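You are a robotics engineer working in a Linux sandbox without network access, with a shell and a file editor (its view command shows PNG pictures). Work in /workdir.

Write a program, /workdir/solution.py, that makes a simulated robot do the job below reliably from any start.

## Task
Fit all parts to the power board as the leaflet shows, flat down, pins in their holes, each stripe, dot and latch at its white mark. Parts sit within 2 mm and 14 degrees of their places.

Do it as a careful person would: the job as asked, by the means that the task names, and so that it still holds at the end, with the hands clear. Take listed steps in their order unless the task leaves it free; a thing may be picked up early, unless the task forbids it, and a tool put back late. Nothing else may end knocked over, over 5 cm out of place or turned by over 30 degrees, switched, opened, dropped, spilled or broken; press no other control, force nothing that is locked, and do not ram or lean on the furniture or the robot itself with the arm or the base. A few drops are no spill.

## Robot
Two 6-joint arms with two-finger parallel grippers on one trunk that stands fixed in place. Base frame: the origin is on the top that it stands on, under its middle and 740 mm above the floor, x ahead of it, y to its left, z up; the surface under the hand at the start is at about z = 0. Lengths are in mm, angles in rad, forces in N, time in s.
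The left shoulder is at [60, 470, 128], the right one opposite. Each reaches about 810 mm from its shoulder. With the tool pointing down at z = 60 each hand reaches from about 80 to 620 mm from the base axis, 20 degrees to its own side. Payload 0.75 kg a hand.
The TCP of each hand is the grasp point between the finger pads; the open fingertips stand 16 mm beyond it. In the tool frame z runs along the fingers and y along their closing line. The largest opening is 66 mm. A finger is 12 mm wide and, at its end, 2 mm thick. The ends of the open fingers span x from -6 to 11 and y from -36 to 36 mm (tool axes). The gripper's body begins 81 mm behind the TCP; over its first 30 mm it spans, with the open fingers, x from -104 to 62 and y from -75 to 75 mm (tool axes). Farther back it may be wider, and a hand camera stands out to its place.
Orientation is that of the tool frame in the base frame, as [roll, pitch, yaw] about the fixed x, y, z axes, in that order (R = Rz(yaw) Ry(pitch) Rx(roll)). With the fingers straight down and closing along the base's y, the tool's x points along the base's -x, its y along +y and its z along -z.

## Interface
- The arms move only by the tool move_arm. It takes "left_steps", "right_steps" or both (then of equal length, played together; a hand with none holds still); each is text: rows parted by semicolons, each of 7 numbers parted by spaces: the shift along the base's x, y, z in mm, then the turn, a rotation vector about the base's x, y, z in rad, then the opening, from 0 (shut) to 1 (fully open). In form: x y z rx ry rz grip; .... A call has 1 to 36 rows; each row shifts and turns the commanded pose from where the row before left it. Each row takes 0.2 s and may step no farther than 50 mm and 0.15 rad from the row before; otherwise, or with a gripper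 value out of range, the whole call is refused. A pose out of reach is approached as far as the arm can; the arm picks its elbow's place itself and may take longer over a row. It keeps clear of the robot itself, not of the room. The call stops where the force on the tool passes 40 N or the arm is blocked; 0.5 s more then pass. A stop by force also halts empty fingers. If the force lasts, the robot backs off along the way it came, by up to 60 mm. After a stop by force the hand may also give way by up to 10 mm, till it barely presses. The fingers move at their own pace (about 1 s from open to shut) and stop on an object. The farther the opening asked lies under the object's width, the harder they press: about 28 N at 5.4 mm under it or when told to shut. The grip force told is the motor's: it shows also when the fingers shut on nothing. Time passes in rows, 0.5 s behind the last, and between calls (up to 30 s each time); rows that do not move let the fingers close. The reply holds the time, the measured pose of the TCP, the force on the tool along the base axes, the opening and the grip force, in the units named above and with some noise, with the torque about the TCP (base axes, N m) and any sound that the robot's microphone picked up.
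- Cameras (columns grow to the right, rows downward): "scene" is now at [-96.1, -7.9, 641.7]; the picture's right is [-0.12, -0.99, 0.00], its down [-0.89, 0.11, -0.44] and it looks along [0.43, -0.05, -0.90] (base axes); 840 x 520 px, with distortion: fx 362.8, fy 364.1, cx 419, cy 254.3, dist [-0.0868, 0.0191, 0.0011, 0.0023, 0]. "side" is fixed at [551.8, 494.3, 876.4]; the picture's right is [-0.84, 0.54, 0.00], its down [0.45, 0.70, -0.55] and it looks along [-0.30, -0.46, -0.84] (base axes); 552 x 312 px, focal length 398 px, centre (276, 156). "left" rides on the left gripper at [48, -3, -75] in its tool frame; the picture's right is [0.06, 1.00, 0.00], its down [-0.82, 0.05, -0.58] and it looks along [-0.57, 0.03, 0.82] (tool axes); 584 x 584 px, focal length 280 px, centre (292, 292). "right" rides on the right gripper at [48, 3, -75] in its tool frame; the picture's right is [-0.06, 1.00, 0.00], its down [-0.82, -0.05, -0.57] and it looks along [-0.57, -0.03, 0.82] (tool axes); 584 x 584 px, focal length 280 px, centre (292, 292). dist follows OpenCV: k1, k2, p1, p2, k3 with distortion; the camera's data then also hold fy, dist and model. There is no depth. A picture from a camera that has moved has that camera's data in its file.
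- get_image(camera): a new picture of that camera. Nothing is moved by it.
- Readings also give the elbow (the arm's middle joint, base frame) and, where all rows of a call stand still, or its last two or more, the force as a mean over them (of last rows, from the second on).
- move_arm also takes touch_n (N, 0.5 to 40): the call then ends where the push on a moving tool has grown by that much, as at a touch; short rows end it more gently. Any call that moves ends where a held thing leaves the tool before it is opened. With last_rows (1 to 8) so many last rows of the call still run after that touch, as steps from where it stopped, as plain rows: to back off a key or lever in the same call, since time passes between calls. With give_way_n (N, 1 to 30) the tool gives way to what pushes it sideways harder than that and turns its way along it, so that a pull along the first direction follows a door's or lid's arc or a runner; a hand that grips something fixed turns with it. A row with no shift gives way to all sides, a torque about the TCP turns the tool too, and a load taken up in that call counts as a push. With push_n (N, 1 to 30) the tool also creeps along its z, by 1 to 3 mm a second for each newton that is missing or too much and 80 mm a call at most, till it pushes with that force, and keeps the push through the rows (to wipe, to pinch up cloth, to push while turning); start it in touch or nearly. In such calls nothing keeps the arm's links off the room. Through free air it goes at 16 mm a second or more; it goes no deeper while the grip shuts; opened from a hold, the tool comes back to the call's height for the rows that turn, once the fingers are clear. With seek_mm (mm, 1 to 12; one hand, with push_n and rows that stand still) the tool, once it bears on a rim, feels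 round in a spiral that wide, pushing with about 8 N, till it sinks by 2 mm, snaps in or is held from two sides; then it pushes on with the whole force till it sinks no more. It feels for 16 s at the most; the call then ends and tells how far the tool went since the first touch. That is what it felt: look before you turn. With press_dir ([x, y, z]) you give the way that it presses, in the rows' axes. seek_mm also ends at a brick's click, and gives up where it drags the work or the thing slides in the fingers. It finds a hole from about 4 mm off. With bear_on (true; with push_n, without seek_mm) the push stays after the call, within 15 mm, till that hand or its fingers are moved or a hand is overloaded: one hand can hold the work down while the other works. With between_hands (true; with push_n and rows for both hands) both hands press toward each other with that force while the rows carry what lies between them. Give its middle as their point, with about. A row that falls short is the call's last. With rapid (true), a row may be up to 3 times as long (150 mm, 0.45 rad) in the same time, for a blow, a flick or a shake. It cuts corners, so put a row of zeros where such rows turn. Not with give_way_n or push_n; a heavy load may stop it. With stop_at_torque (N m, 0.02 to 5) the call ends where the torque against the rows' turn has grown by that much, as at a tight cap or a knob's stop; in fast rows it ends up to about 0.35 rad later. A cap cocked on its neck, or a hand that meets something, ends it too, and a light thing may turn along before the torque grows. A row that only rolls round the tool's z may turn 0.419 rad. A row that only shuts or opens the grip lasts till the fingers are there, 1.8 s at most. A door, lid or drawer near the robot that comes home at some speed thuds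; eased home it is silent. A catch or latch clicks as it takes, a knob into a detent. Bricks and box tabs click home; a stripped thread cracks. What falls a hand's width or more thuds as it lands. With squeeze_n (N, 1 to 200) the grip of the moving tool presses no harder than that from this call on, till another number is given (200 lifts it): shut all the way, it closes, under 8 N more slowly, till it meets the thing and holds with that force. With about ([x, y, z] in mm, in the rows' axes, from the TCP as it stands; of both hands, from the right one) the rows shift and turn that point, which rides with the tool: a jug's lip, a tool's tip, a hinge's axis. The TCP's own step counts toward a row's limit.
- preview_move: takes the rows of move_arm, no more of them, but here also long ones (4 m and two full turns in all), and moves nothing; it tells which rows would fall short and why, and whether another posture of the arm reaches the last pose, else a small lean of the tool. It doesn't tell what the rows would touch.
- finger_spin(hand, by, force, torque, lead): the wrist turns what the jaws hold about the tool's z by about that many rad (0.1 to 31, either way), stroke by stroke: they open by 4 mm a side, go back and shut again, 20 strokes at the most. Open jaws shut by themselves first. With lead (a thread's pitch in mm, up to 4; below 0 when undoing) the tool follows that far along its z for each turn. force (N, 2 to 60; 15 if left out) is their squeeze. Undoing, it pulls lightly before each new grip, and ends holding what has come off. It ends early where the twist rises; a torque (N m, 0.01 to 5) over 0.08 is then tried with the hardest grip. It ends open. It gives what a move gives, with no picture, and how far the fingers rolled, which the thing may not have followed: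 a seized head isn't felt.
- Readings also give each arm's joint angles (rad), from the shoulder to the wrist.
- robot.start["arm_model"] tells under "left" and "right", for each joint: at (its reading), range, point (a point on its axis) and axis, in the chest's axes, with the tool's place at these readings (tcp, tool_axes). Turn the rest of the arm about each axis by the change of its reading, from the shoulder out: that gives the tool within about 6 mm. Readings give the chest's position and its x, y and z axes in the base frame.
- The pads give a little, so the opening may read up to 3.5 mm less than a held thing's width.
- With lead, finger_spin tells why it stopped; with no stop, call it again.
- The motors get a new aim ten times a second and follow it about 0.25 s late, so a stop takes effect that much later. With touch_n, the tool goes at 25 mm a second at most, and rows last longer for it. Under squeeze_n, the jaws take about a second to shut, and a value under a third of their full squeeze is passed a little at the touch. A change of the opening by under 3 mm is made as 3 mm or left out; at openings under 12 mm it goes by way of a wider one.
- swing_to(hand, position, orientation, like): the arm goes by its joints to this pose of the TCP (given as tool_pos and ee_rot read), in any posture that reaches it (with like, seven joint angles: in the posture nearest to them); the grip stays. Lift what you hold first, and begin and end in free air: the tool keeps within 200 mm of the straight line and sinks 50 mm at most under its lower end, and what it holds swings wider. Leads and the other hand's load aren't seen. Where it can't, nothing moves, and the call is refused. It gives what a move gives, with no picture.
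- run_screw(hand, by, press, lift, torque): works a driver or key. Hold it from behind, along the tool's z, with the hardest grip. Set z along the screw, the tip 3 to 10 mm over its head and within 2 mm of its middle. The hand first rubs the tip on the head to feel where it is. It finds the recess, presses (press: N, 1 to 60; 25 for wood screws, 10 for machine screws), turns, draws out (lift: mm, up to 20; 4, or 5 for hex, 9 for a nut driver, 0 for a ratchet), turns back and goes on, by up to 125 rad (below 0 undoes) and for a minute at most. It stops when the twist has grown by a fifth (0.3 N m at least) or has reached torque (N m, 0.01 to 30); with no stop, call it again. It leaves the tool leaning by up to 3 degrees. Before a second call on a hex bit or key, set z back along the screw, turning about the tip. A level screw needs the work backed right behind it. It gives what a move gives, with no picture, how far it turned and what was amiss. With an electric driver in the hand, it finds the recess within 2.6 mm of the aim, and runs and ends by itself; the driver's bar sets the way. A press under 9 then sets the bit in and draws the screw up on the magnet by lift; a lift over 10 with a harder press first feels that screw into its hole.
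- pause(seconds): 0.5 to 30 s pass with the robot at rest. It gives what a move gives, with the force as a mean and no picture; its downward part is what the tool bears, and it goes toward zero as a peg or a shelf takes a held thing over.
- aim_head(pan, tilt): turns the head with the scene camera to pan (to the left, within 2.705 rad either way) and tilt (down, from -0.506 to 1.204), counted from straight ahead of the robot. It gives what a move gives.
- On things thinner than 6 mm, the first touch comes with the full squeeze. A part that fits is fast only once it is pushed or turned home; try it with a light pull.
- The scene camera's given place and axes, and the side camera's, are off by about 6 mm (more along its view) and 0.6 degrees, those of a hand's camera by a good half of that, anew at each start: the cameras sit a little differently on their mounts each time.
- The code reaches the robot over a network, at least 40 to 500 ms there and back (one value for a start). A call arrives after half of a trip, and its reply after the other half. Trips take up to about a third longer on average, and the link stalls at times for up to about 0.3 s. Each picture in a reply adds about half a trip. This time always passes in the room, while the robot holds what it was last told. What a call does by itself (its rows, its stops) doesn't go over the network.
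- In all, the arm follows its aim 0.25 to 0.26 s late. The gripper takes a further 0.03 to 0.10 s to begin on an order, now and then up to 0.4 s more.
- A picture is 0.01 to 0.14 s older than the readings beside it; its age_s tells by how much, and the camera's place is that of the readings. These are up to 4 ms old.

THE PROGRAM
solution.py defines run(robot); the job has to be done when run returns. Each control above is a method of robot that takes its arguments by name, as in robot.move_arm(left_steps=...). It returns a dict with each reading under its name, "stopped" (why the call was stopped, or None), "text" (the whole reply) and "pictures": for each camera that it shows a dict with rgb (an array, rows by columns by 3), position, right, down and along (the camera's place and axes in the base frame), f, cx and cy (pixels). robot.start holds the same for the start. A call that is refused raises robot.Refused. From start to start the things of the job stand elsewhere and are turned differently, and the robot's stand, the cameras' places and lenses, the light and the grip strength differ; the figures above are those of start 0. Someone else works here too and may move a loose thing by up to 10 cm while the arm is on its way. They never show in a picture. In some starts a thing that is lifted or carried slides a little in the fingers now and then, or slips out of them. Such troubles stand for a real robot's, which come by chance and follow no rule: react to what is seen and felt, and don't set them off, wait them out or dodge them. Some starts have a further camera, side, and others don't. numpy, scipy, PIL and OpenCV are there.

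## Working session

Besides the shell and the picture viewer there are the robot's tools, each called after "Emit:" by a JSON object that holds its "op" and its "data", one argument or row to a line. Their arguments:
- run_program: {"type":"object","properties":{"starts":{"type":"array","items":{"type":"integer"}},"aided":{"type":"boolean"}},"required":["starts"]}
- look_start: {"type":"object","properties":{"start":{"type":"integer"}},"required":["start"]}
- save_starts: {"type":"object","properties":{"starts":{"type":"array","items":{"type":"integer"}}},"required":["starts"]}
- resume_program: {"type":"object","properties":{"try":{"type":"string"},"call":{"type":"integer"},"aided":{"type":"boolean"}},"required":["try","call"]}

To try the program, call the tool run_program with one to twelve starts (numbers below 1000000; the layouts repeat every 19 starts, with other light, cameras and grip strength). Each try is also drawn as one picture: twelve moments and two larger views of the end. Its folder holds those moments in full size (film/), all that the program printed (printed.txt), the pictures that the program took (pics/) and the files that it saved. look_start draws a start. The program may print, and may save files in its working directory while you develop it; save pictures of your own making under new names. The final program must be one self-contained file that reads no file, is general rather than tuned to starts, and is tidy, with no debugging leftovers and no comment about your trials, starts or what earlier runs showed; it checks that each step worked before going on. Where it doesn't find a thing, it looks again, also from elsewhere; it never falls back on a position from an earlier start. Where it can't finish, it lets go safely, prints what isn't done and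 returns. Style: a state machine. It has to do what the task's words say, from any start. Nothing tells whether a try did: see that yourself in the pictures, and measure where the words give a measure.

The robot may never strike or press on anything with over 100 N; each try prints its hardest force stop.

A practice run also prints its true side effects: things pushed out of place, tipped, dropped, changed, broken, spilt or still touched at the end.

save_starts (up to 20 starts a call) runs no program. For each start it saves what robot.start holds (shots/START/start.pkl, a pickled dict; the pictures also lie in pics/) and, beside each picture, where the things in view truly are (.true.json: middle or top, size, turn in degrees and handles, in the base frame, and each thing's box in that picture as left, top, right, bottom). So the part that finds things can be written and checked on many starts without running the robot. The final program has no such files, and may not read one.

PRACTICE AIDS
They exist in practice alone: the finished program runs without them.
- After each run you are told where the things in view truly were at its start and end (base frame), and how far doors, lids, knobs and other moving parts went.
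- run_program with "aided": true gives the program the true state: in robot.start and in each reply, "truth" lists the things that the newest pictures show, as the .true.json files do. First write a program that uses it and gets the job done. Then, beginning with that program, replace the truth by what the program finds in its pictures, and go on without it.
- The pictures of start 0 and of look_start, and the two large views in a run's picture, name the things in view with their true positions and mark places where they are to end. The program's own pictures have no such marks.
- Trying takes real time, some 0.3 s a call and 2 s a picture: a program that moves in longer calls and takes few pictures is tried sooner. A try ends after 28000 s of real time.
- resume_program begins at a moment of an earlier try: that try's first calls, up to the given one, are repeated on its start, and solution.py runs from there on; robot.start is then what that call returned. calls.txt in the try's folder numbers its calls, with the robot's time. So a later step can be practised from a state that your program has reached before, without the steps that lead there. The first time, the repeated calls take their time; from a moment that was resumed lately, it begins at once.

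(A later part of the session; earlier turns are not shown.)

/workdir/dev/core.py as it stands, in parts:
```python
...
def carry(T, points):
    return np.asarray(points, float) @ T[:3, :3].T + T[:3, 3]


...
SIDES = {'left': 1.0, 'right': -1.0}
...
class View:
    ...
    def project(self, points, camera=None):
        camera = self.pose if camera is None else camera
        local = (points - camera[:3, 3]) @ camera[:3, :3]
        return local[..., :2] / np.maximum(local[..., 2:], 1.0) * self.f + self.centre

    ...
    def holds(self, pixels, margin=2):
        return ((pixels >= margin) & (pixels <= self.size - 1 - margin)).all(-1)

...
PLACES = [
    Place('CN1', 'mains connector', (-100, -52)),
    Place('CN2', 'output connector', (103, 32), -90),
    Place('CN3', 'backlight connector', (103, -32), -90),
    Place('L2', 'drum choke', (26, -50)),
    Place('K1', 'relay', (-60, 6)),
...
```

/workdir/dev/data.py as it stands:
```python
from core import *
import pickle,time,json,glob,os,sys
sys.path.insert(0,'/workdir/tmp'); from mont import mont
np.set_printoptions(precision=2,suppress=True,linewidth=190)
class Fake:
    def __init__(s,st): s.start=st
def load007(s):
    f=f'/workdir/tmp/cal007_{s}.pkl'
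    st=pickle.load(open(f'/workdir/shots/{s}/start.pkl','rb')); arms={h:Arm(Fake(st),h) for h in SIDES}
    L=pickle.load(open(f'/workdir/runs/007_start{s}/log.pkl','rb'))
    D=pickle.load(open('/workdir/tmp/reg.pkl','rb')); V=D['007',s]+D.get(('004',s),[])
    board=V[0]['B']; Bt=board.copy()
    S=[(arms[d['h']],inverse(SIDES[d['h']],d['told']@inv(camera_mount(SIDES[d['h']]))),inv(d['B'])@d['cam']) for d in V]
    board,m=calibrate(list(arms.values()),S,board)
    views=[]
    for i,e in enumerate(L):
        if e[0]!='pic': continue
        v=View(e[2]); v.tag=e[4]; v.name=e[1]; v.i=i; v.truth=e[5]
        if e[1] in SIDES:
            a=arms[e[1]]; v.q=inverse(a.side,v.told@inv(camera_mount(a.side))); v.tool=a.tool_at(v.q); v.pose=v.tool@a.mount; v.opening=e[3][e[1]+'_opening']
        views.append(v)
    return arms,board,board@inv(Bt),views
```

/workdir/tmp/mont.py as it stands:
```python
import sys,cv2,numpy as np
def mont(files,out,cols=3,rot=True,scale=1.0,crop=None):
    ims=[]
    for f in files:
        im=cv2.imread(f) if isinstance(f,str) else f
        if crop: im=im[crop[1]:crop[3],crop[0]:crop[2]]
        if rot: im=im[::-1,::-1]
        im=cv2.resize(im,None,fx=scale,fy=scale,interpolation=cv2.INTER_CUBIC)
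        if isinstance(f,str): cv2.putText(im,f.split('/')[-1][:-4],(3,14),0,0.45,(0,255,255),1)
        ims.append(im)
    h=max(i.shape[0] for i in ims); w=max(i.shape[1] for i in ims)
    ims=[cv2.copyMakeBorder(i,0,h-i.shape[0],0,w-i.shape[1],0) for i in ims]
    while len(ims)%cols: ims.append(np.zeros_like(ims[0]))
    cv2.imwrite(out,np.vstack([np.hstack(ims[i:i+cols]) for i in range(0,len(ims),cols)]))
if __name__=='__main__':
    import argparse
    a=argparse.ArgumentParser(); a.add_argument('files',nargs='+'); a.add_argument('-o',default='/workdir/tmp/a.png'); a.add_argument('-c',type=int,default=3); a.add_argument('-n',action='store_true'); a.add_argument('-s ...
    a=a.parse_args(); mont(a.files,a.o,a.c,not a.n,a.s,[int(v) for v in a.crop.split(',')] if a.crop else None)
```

View /workdir/tmp/a.png

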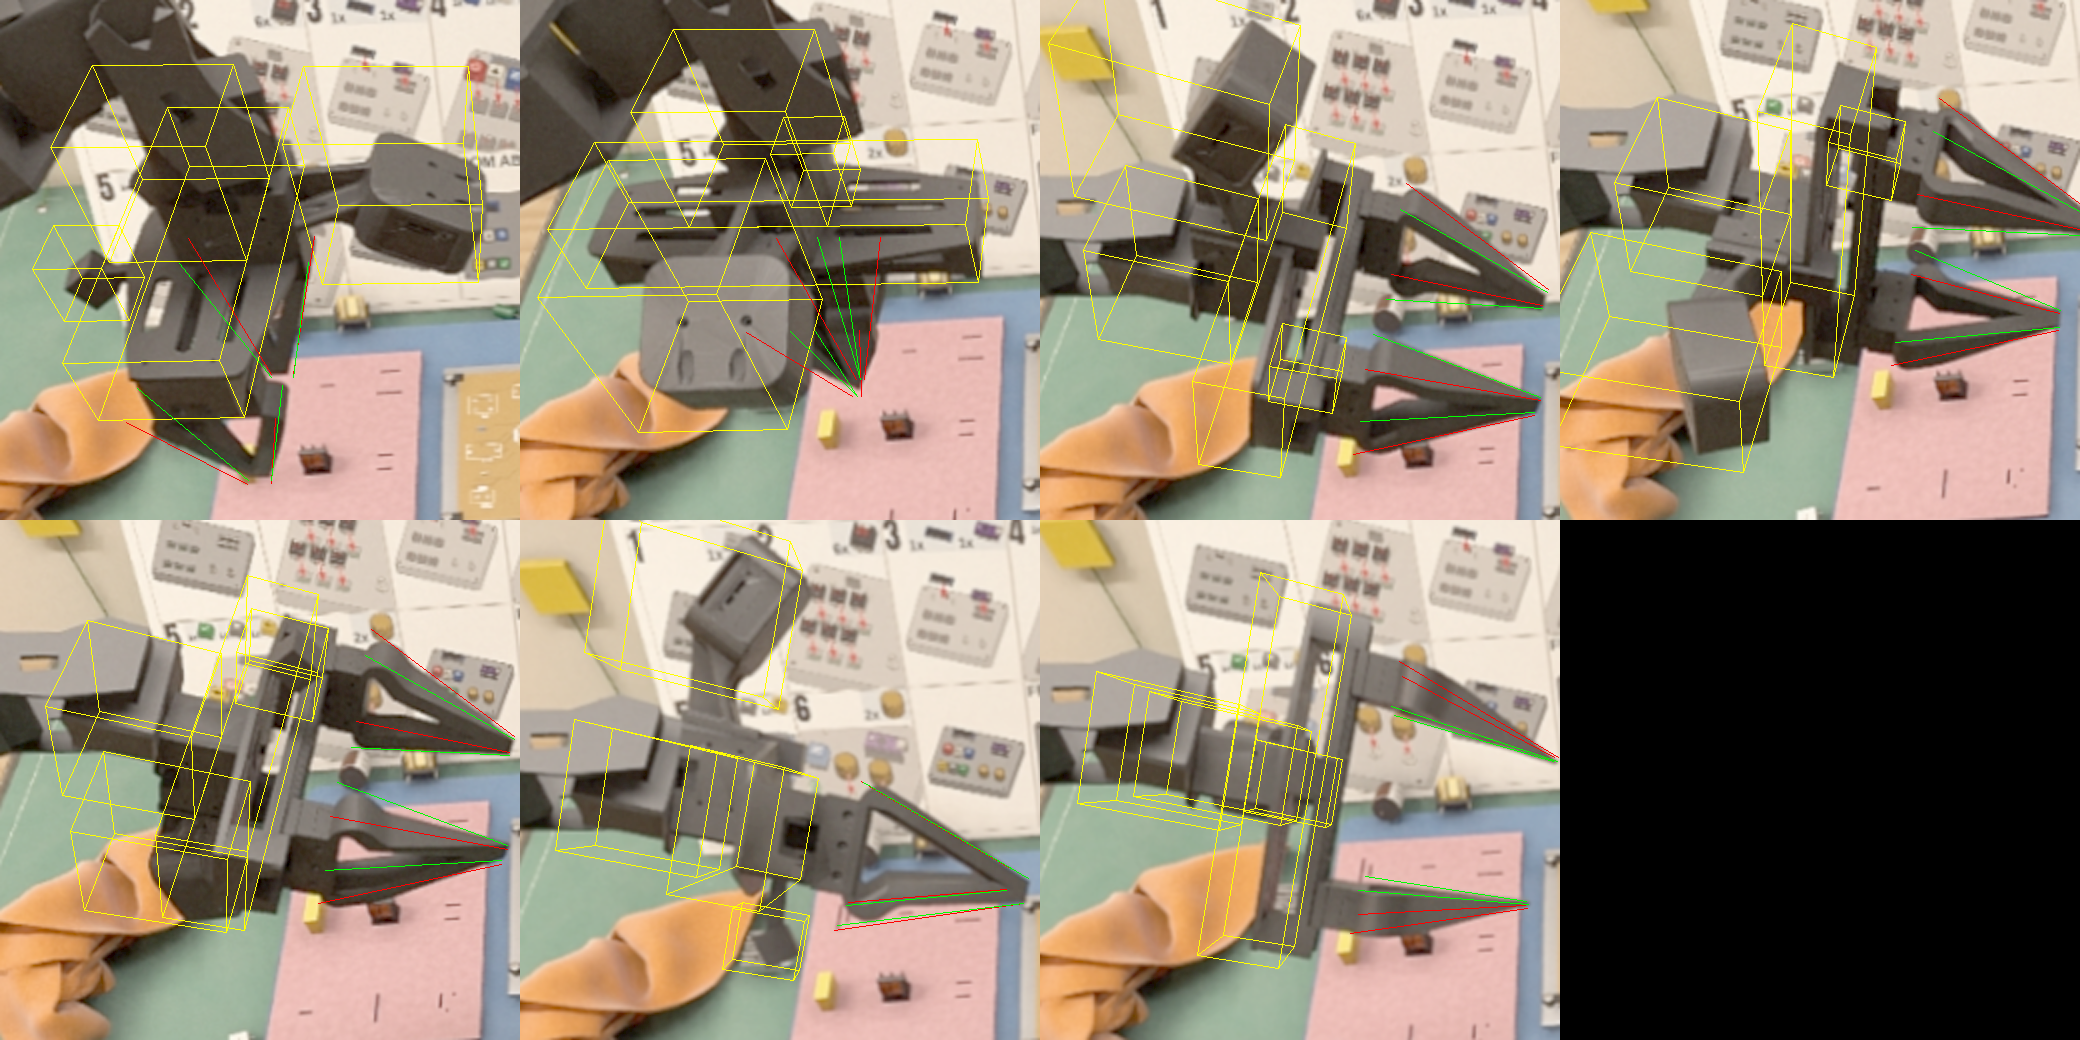

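```bash
cd /workdir
cd dev; export PYTHONPATH=.:$PYTHONPATH; cat > ../tmp/c1.py <<'EOF'
from data import *
def samp(v,pts):
    u=v.project(pts); ok=v.holds(u)&(u[:,1]<240)
    if ok.sum()<5: return np.full(3,np.nan)
    return np.median(v.rgb[u[ok,1].round().astype(int),u[ok,0].round().astype(int)],0)
rng=np.random.default_rng(0)
for s in (0,1,17,8):
    arms,board,W,views=load007(s)
    white=np.vstack([carry(board@p.pose,np.c_[rng.uniform(-6,-4.5,10),rng.uniform(-3,3,10),np.zeros(10)]+(0 if p.label!='C1' else [-4,0,0])) for p in PLACES if p.label in('C1','C2','C3','C4','C5')])
    brown=carry(board,np.c_[rng.uniform(-115,115,300),rng.uniform(-70,70,300),np.zeros(300)])
    for h in SIDES:
        A=np.array([np.r_[samp(v,white),samp(v,brown),v.rgb.mean((0,1))] for v in views if v.tag=='calib' and v.name==h])
        print(s,h,np.nanmean(A,0).round(),np.nanstd(A,0).round(), 'mean of all',np.std([v.rgb.mean() for v in views if v.name==h]).round(1), (A[:,3]).round())
EOF
python3 ../tmp/c1.py; python3 ../tmp/mont.py ../shots/{2,3,4,5,6,7,9,10,11,12,13,14,15,16,18}/pics/000_left.png ../shots/{2,3,4,5,6,7,9,10,11,12,13,14,15,16,18}/pics/000_right.png -c 6 -s 0.5
```

```text
0 left [240. 227. 209. 175. 130.  78. 115. 102.  90.] [15. 23. 27. 13. 11.  8.  6.  4.  5.] mean of all 9.6 [184. 187. 157.  nan 190. 172.  nan 157.  nan 179.]
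0 right [247. 239. 235. 160. 118.  75.  99.  89.  82.] [ 8.  9. 10. 17. 15. 11.  6.  6.  6.] mean of all 9.5 [159. 150. 148. 184. 152.  nan 132. 187.  nan 165.]
1 left [255. 252. 230. 197. 141.  73. 127. 107.  88.] [ 0.  4.  5. 14. 12. 10.  6.  5.  6.] mean of all 10.2 [187. 217.  nan 209. 216. 186. 184. 195. 174. 202.]
1 right [207. 209. 193. 146. 117.  68.  92.  88.  75.] [18. 21. 25. 13. 12.  9.  7.  6.  6.] mean of all 10.2 [163. 135. 160.  nan 142.  nan  nan  nan 152. 126.]
17 left [222. 219. 208. 167. 124.  67. 108.  97.  82.] [12. 18. 28. 11.  8.  5.  4.  4.  7.] mean of all 6.8 [189. 176. 156.  nan 164. 174. 157. 165. 154.  nan]
17 right [249. 232. 206. 172. 124.  66. 111.  99.  84.] [ 0.  0.  0. 16. 14. 10. 10.  8.  5.] mean of all 10.7 [177. 190. 151. 155.  nan  nan  nan  nan  nan 185.]
8 left [211. 199. 174. 134.  98.  52.  84.  75.  63.] [ 9.  9.  8. 10.  9.  7.  6.  4.  3.] mean of all 6.7 [139. 138. 110. 126. 137. 134. 128. 140. 148. 142.]
8 right [237. 218. 190. 155. 111.  62.  96.  85.  71.] [17. 20. 22. 14. 11.  8.  5.  4.  5.] mean of all 9.3 [145. 170. 170. 176. 144. 143. 150. 163.  nan 134.]
```

View /workdir/tmp/a.png

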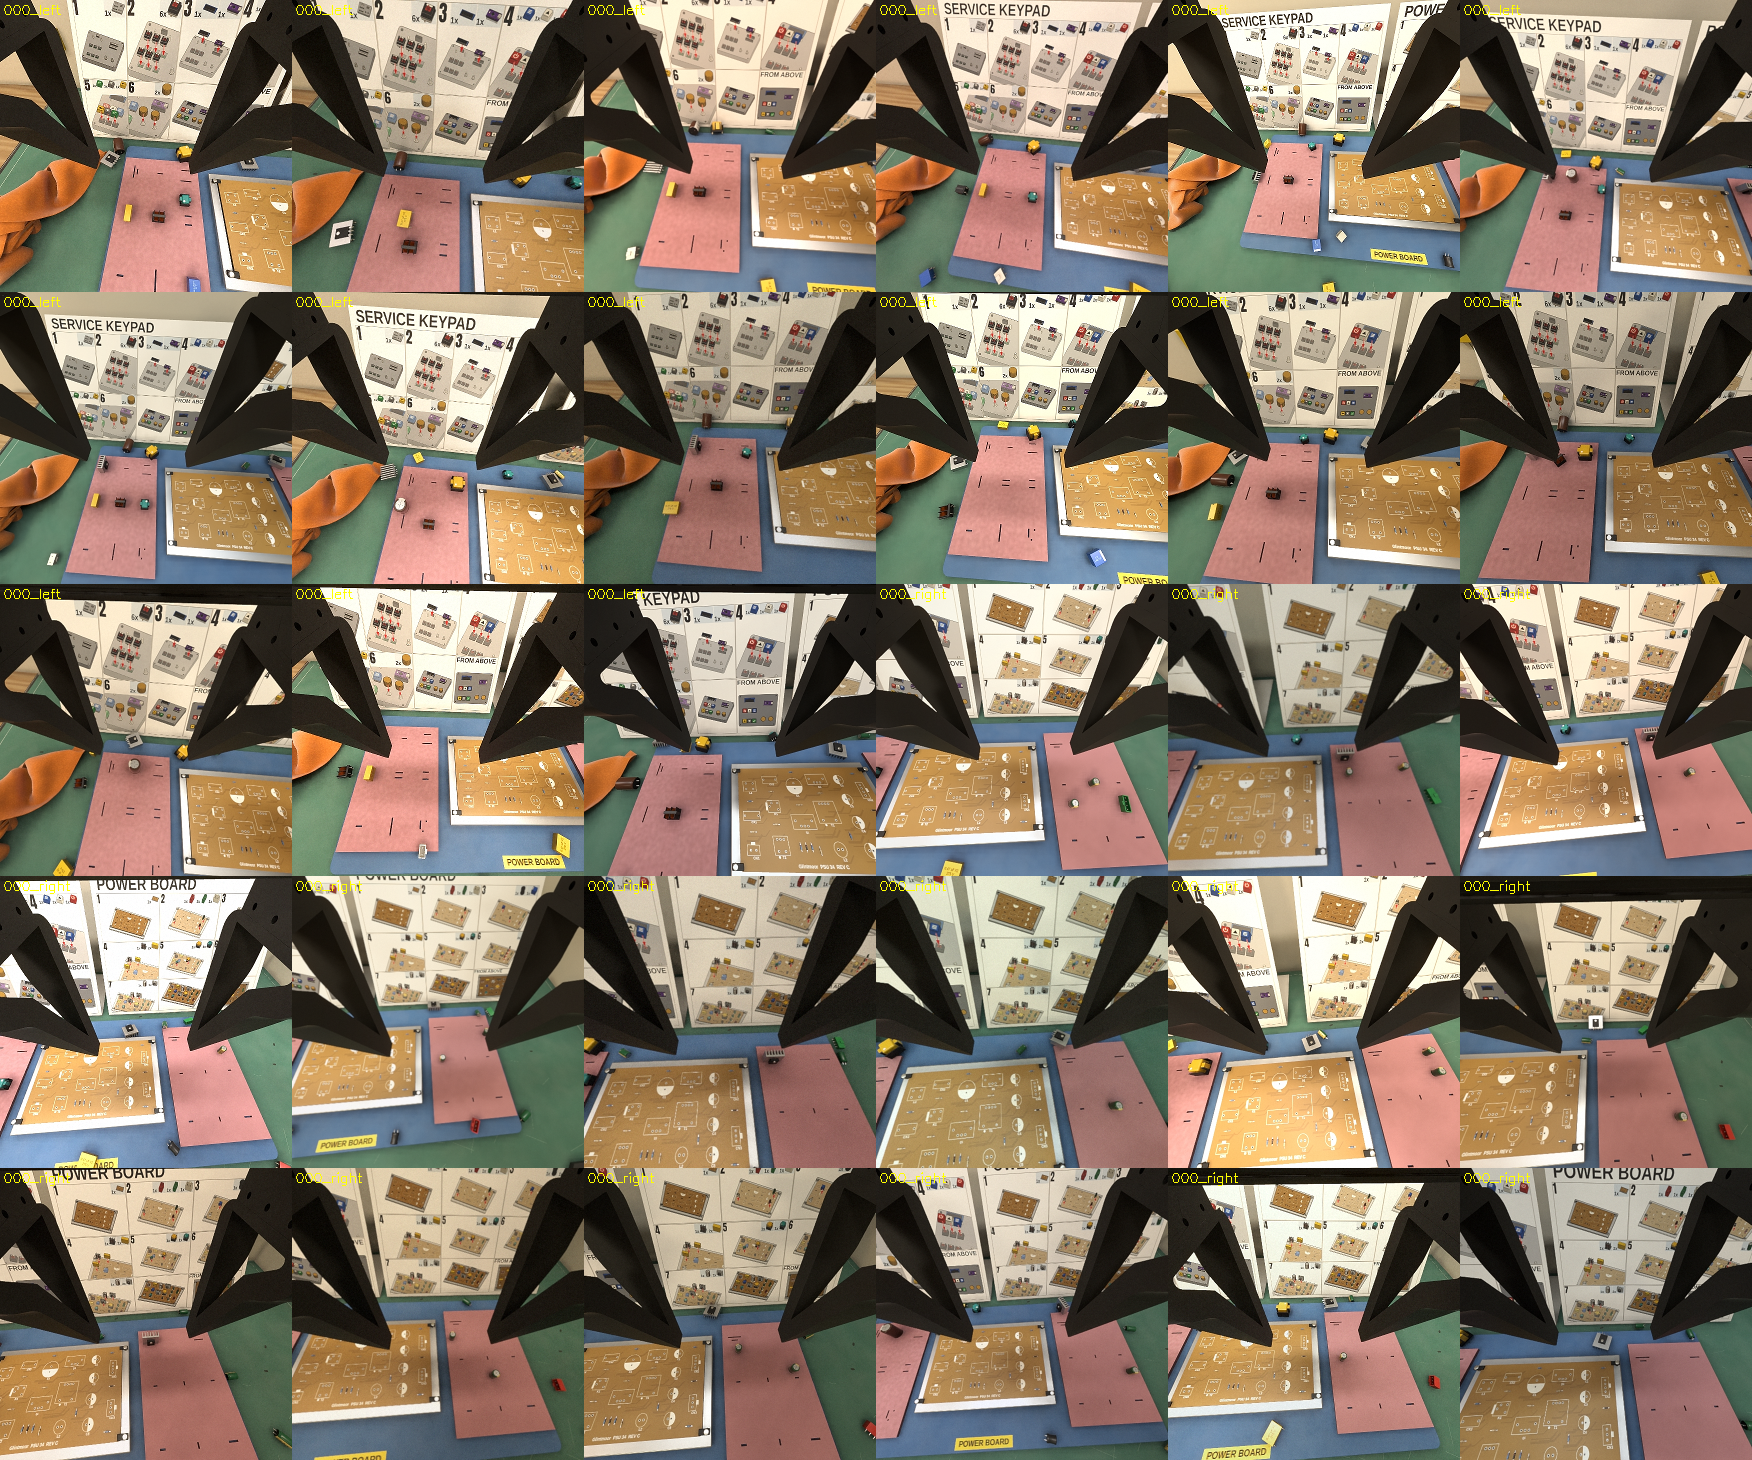

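```bash
cd /workdir/dev; export PYTHONPATH=.:$PYTHONPATH; python3 -c "
from data import *
D=pickle.load(open('../tmp/crops.pkl','rb'))
mont(D['small capacitor'][::2][:30]+D['bulk'][10:16],'../tmp/a.png',6,rot=False)
"
```

```text
(no output)
```

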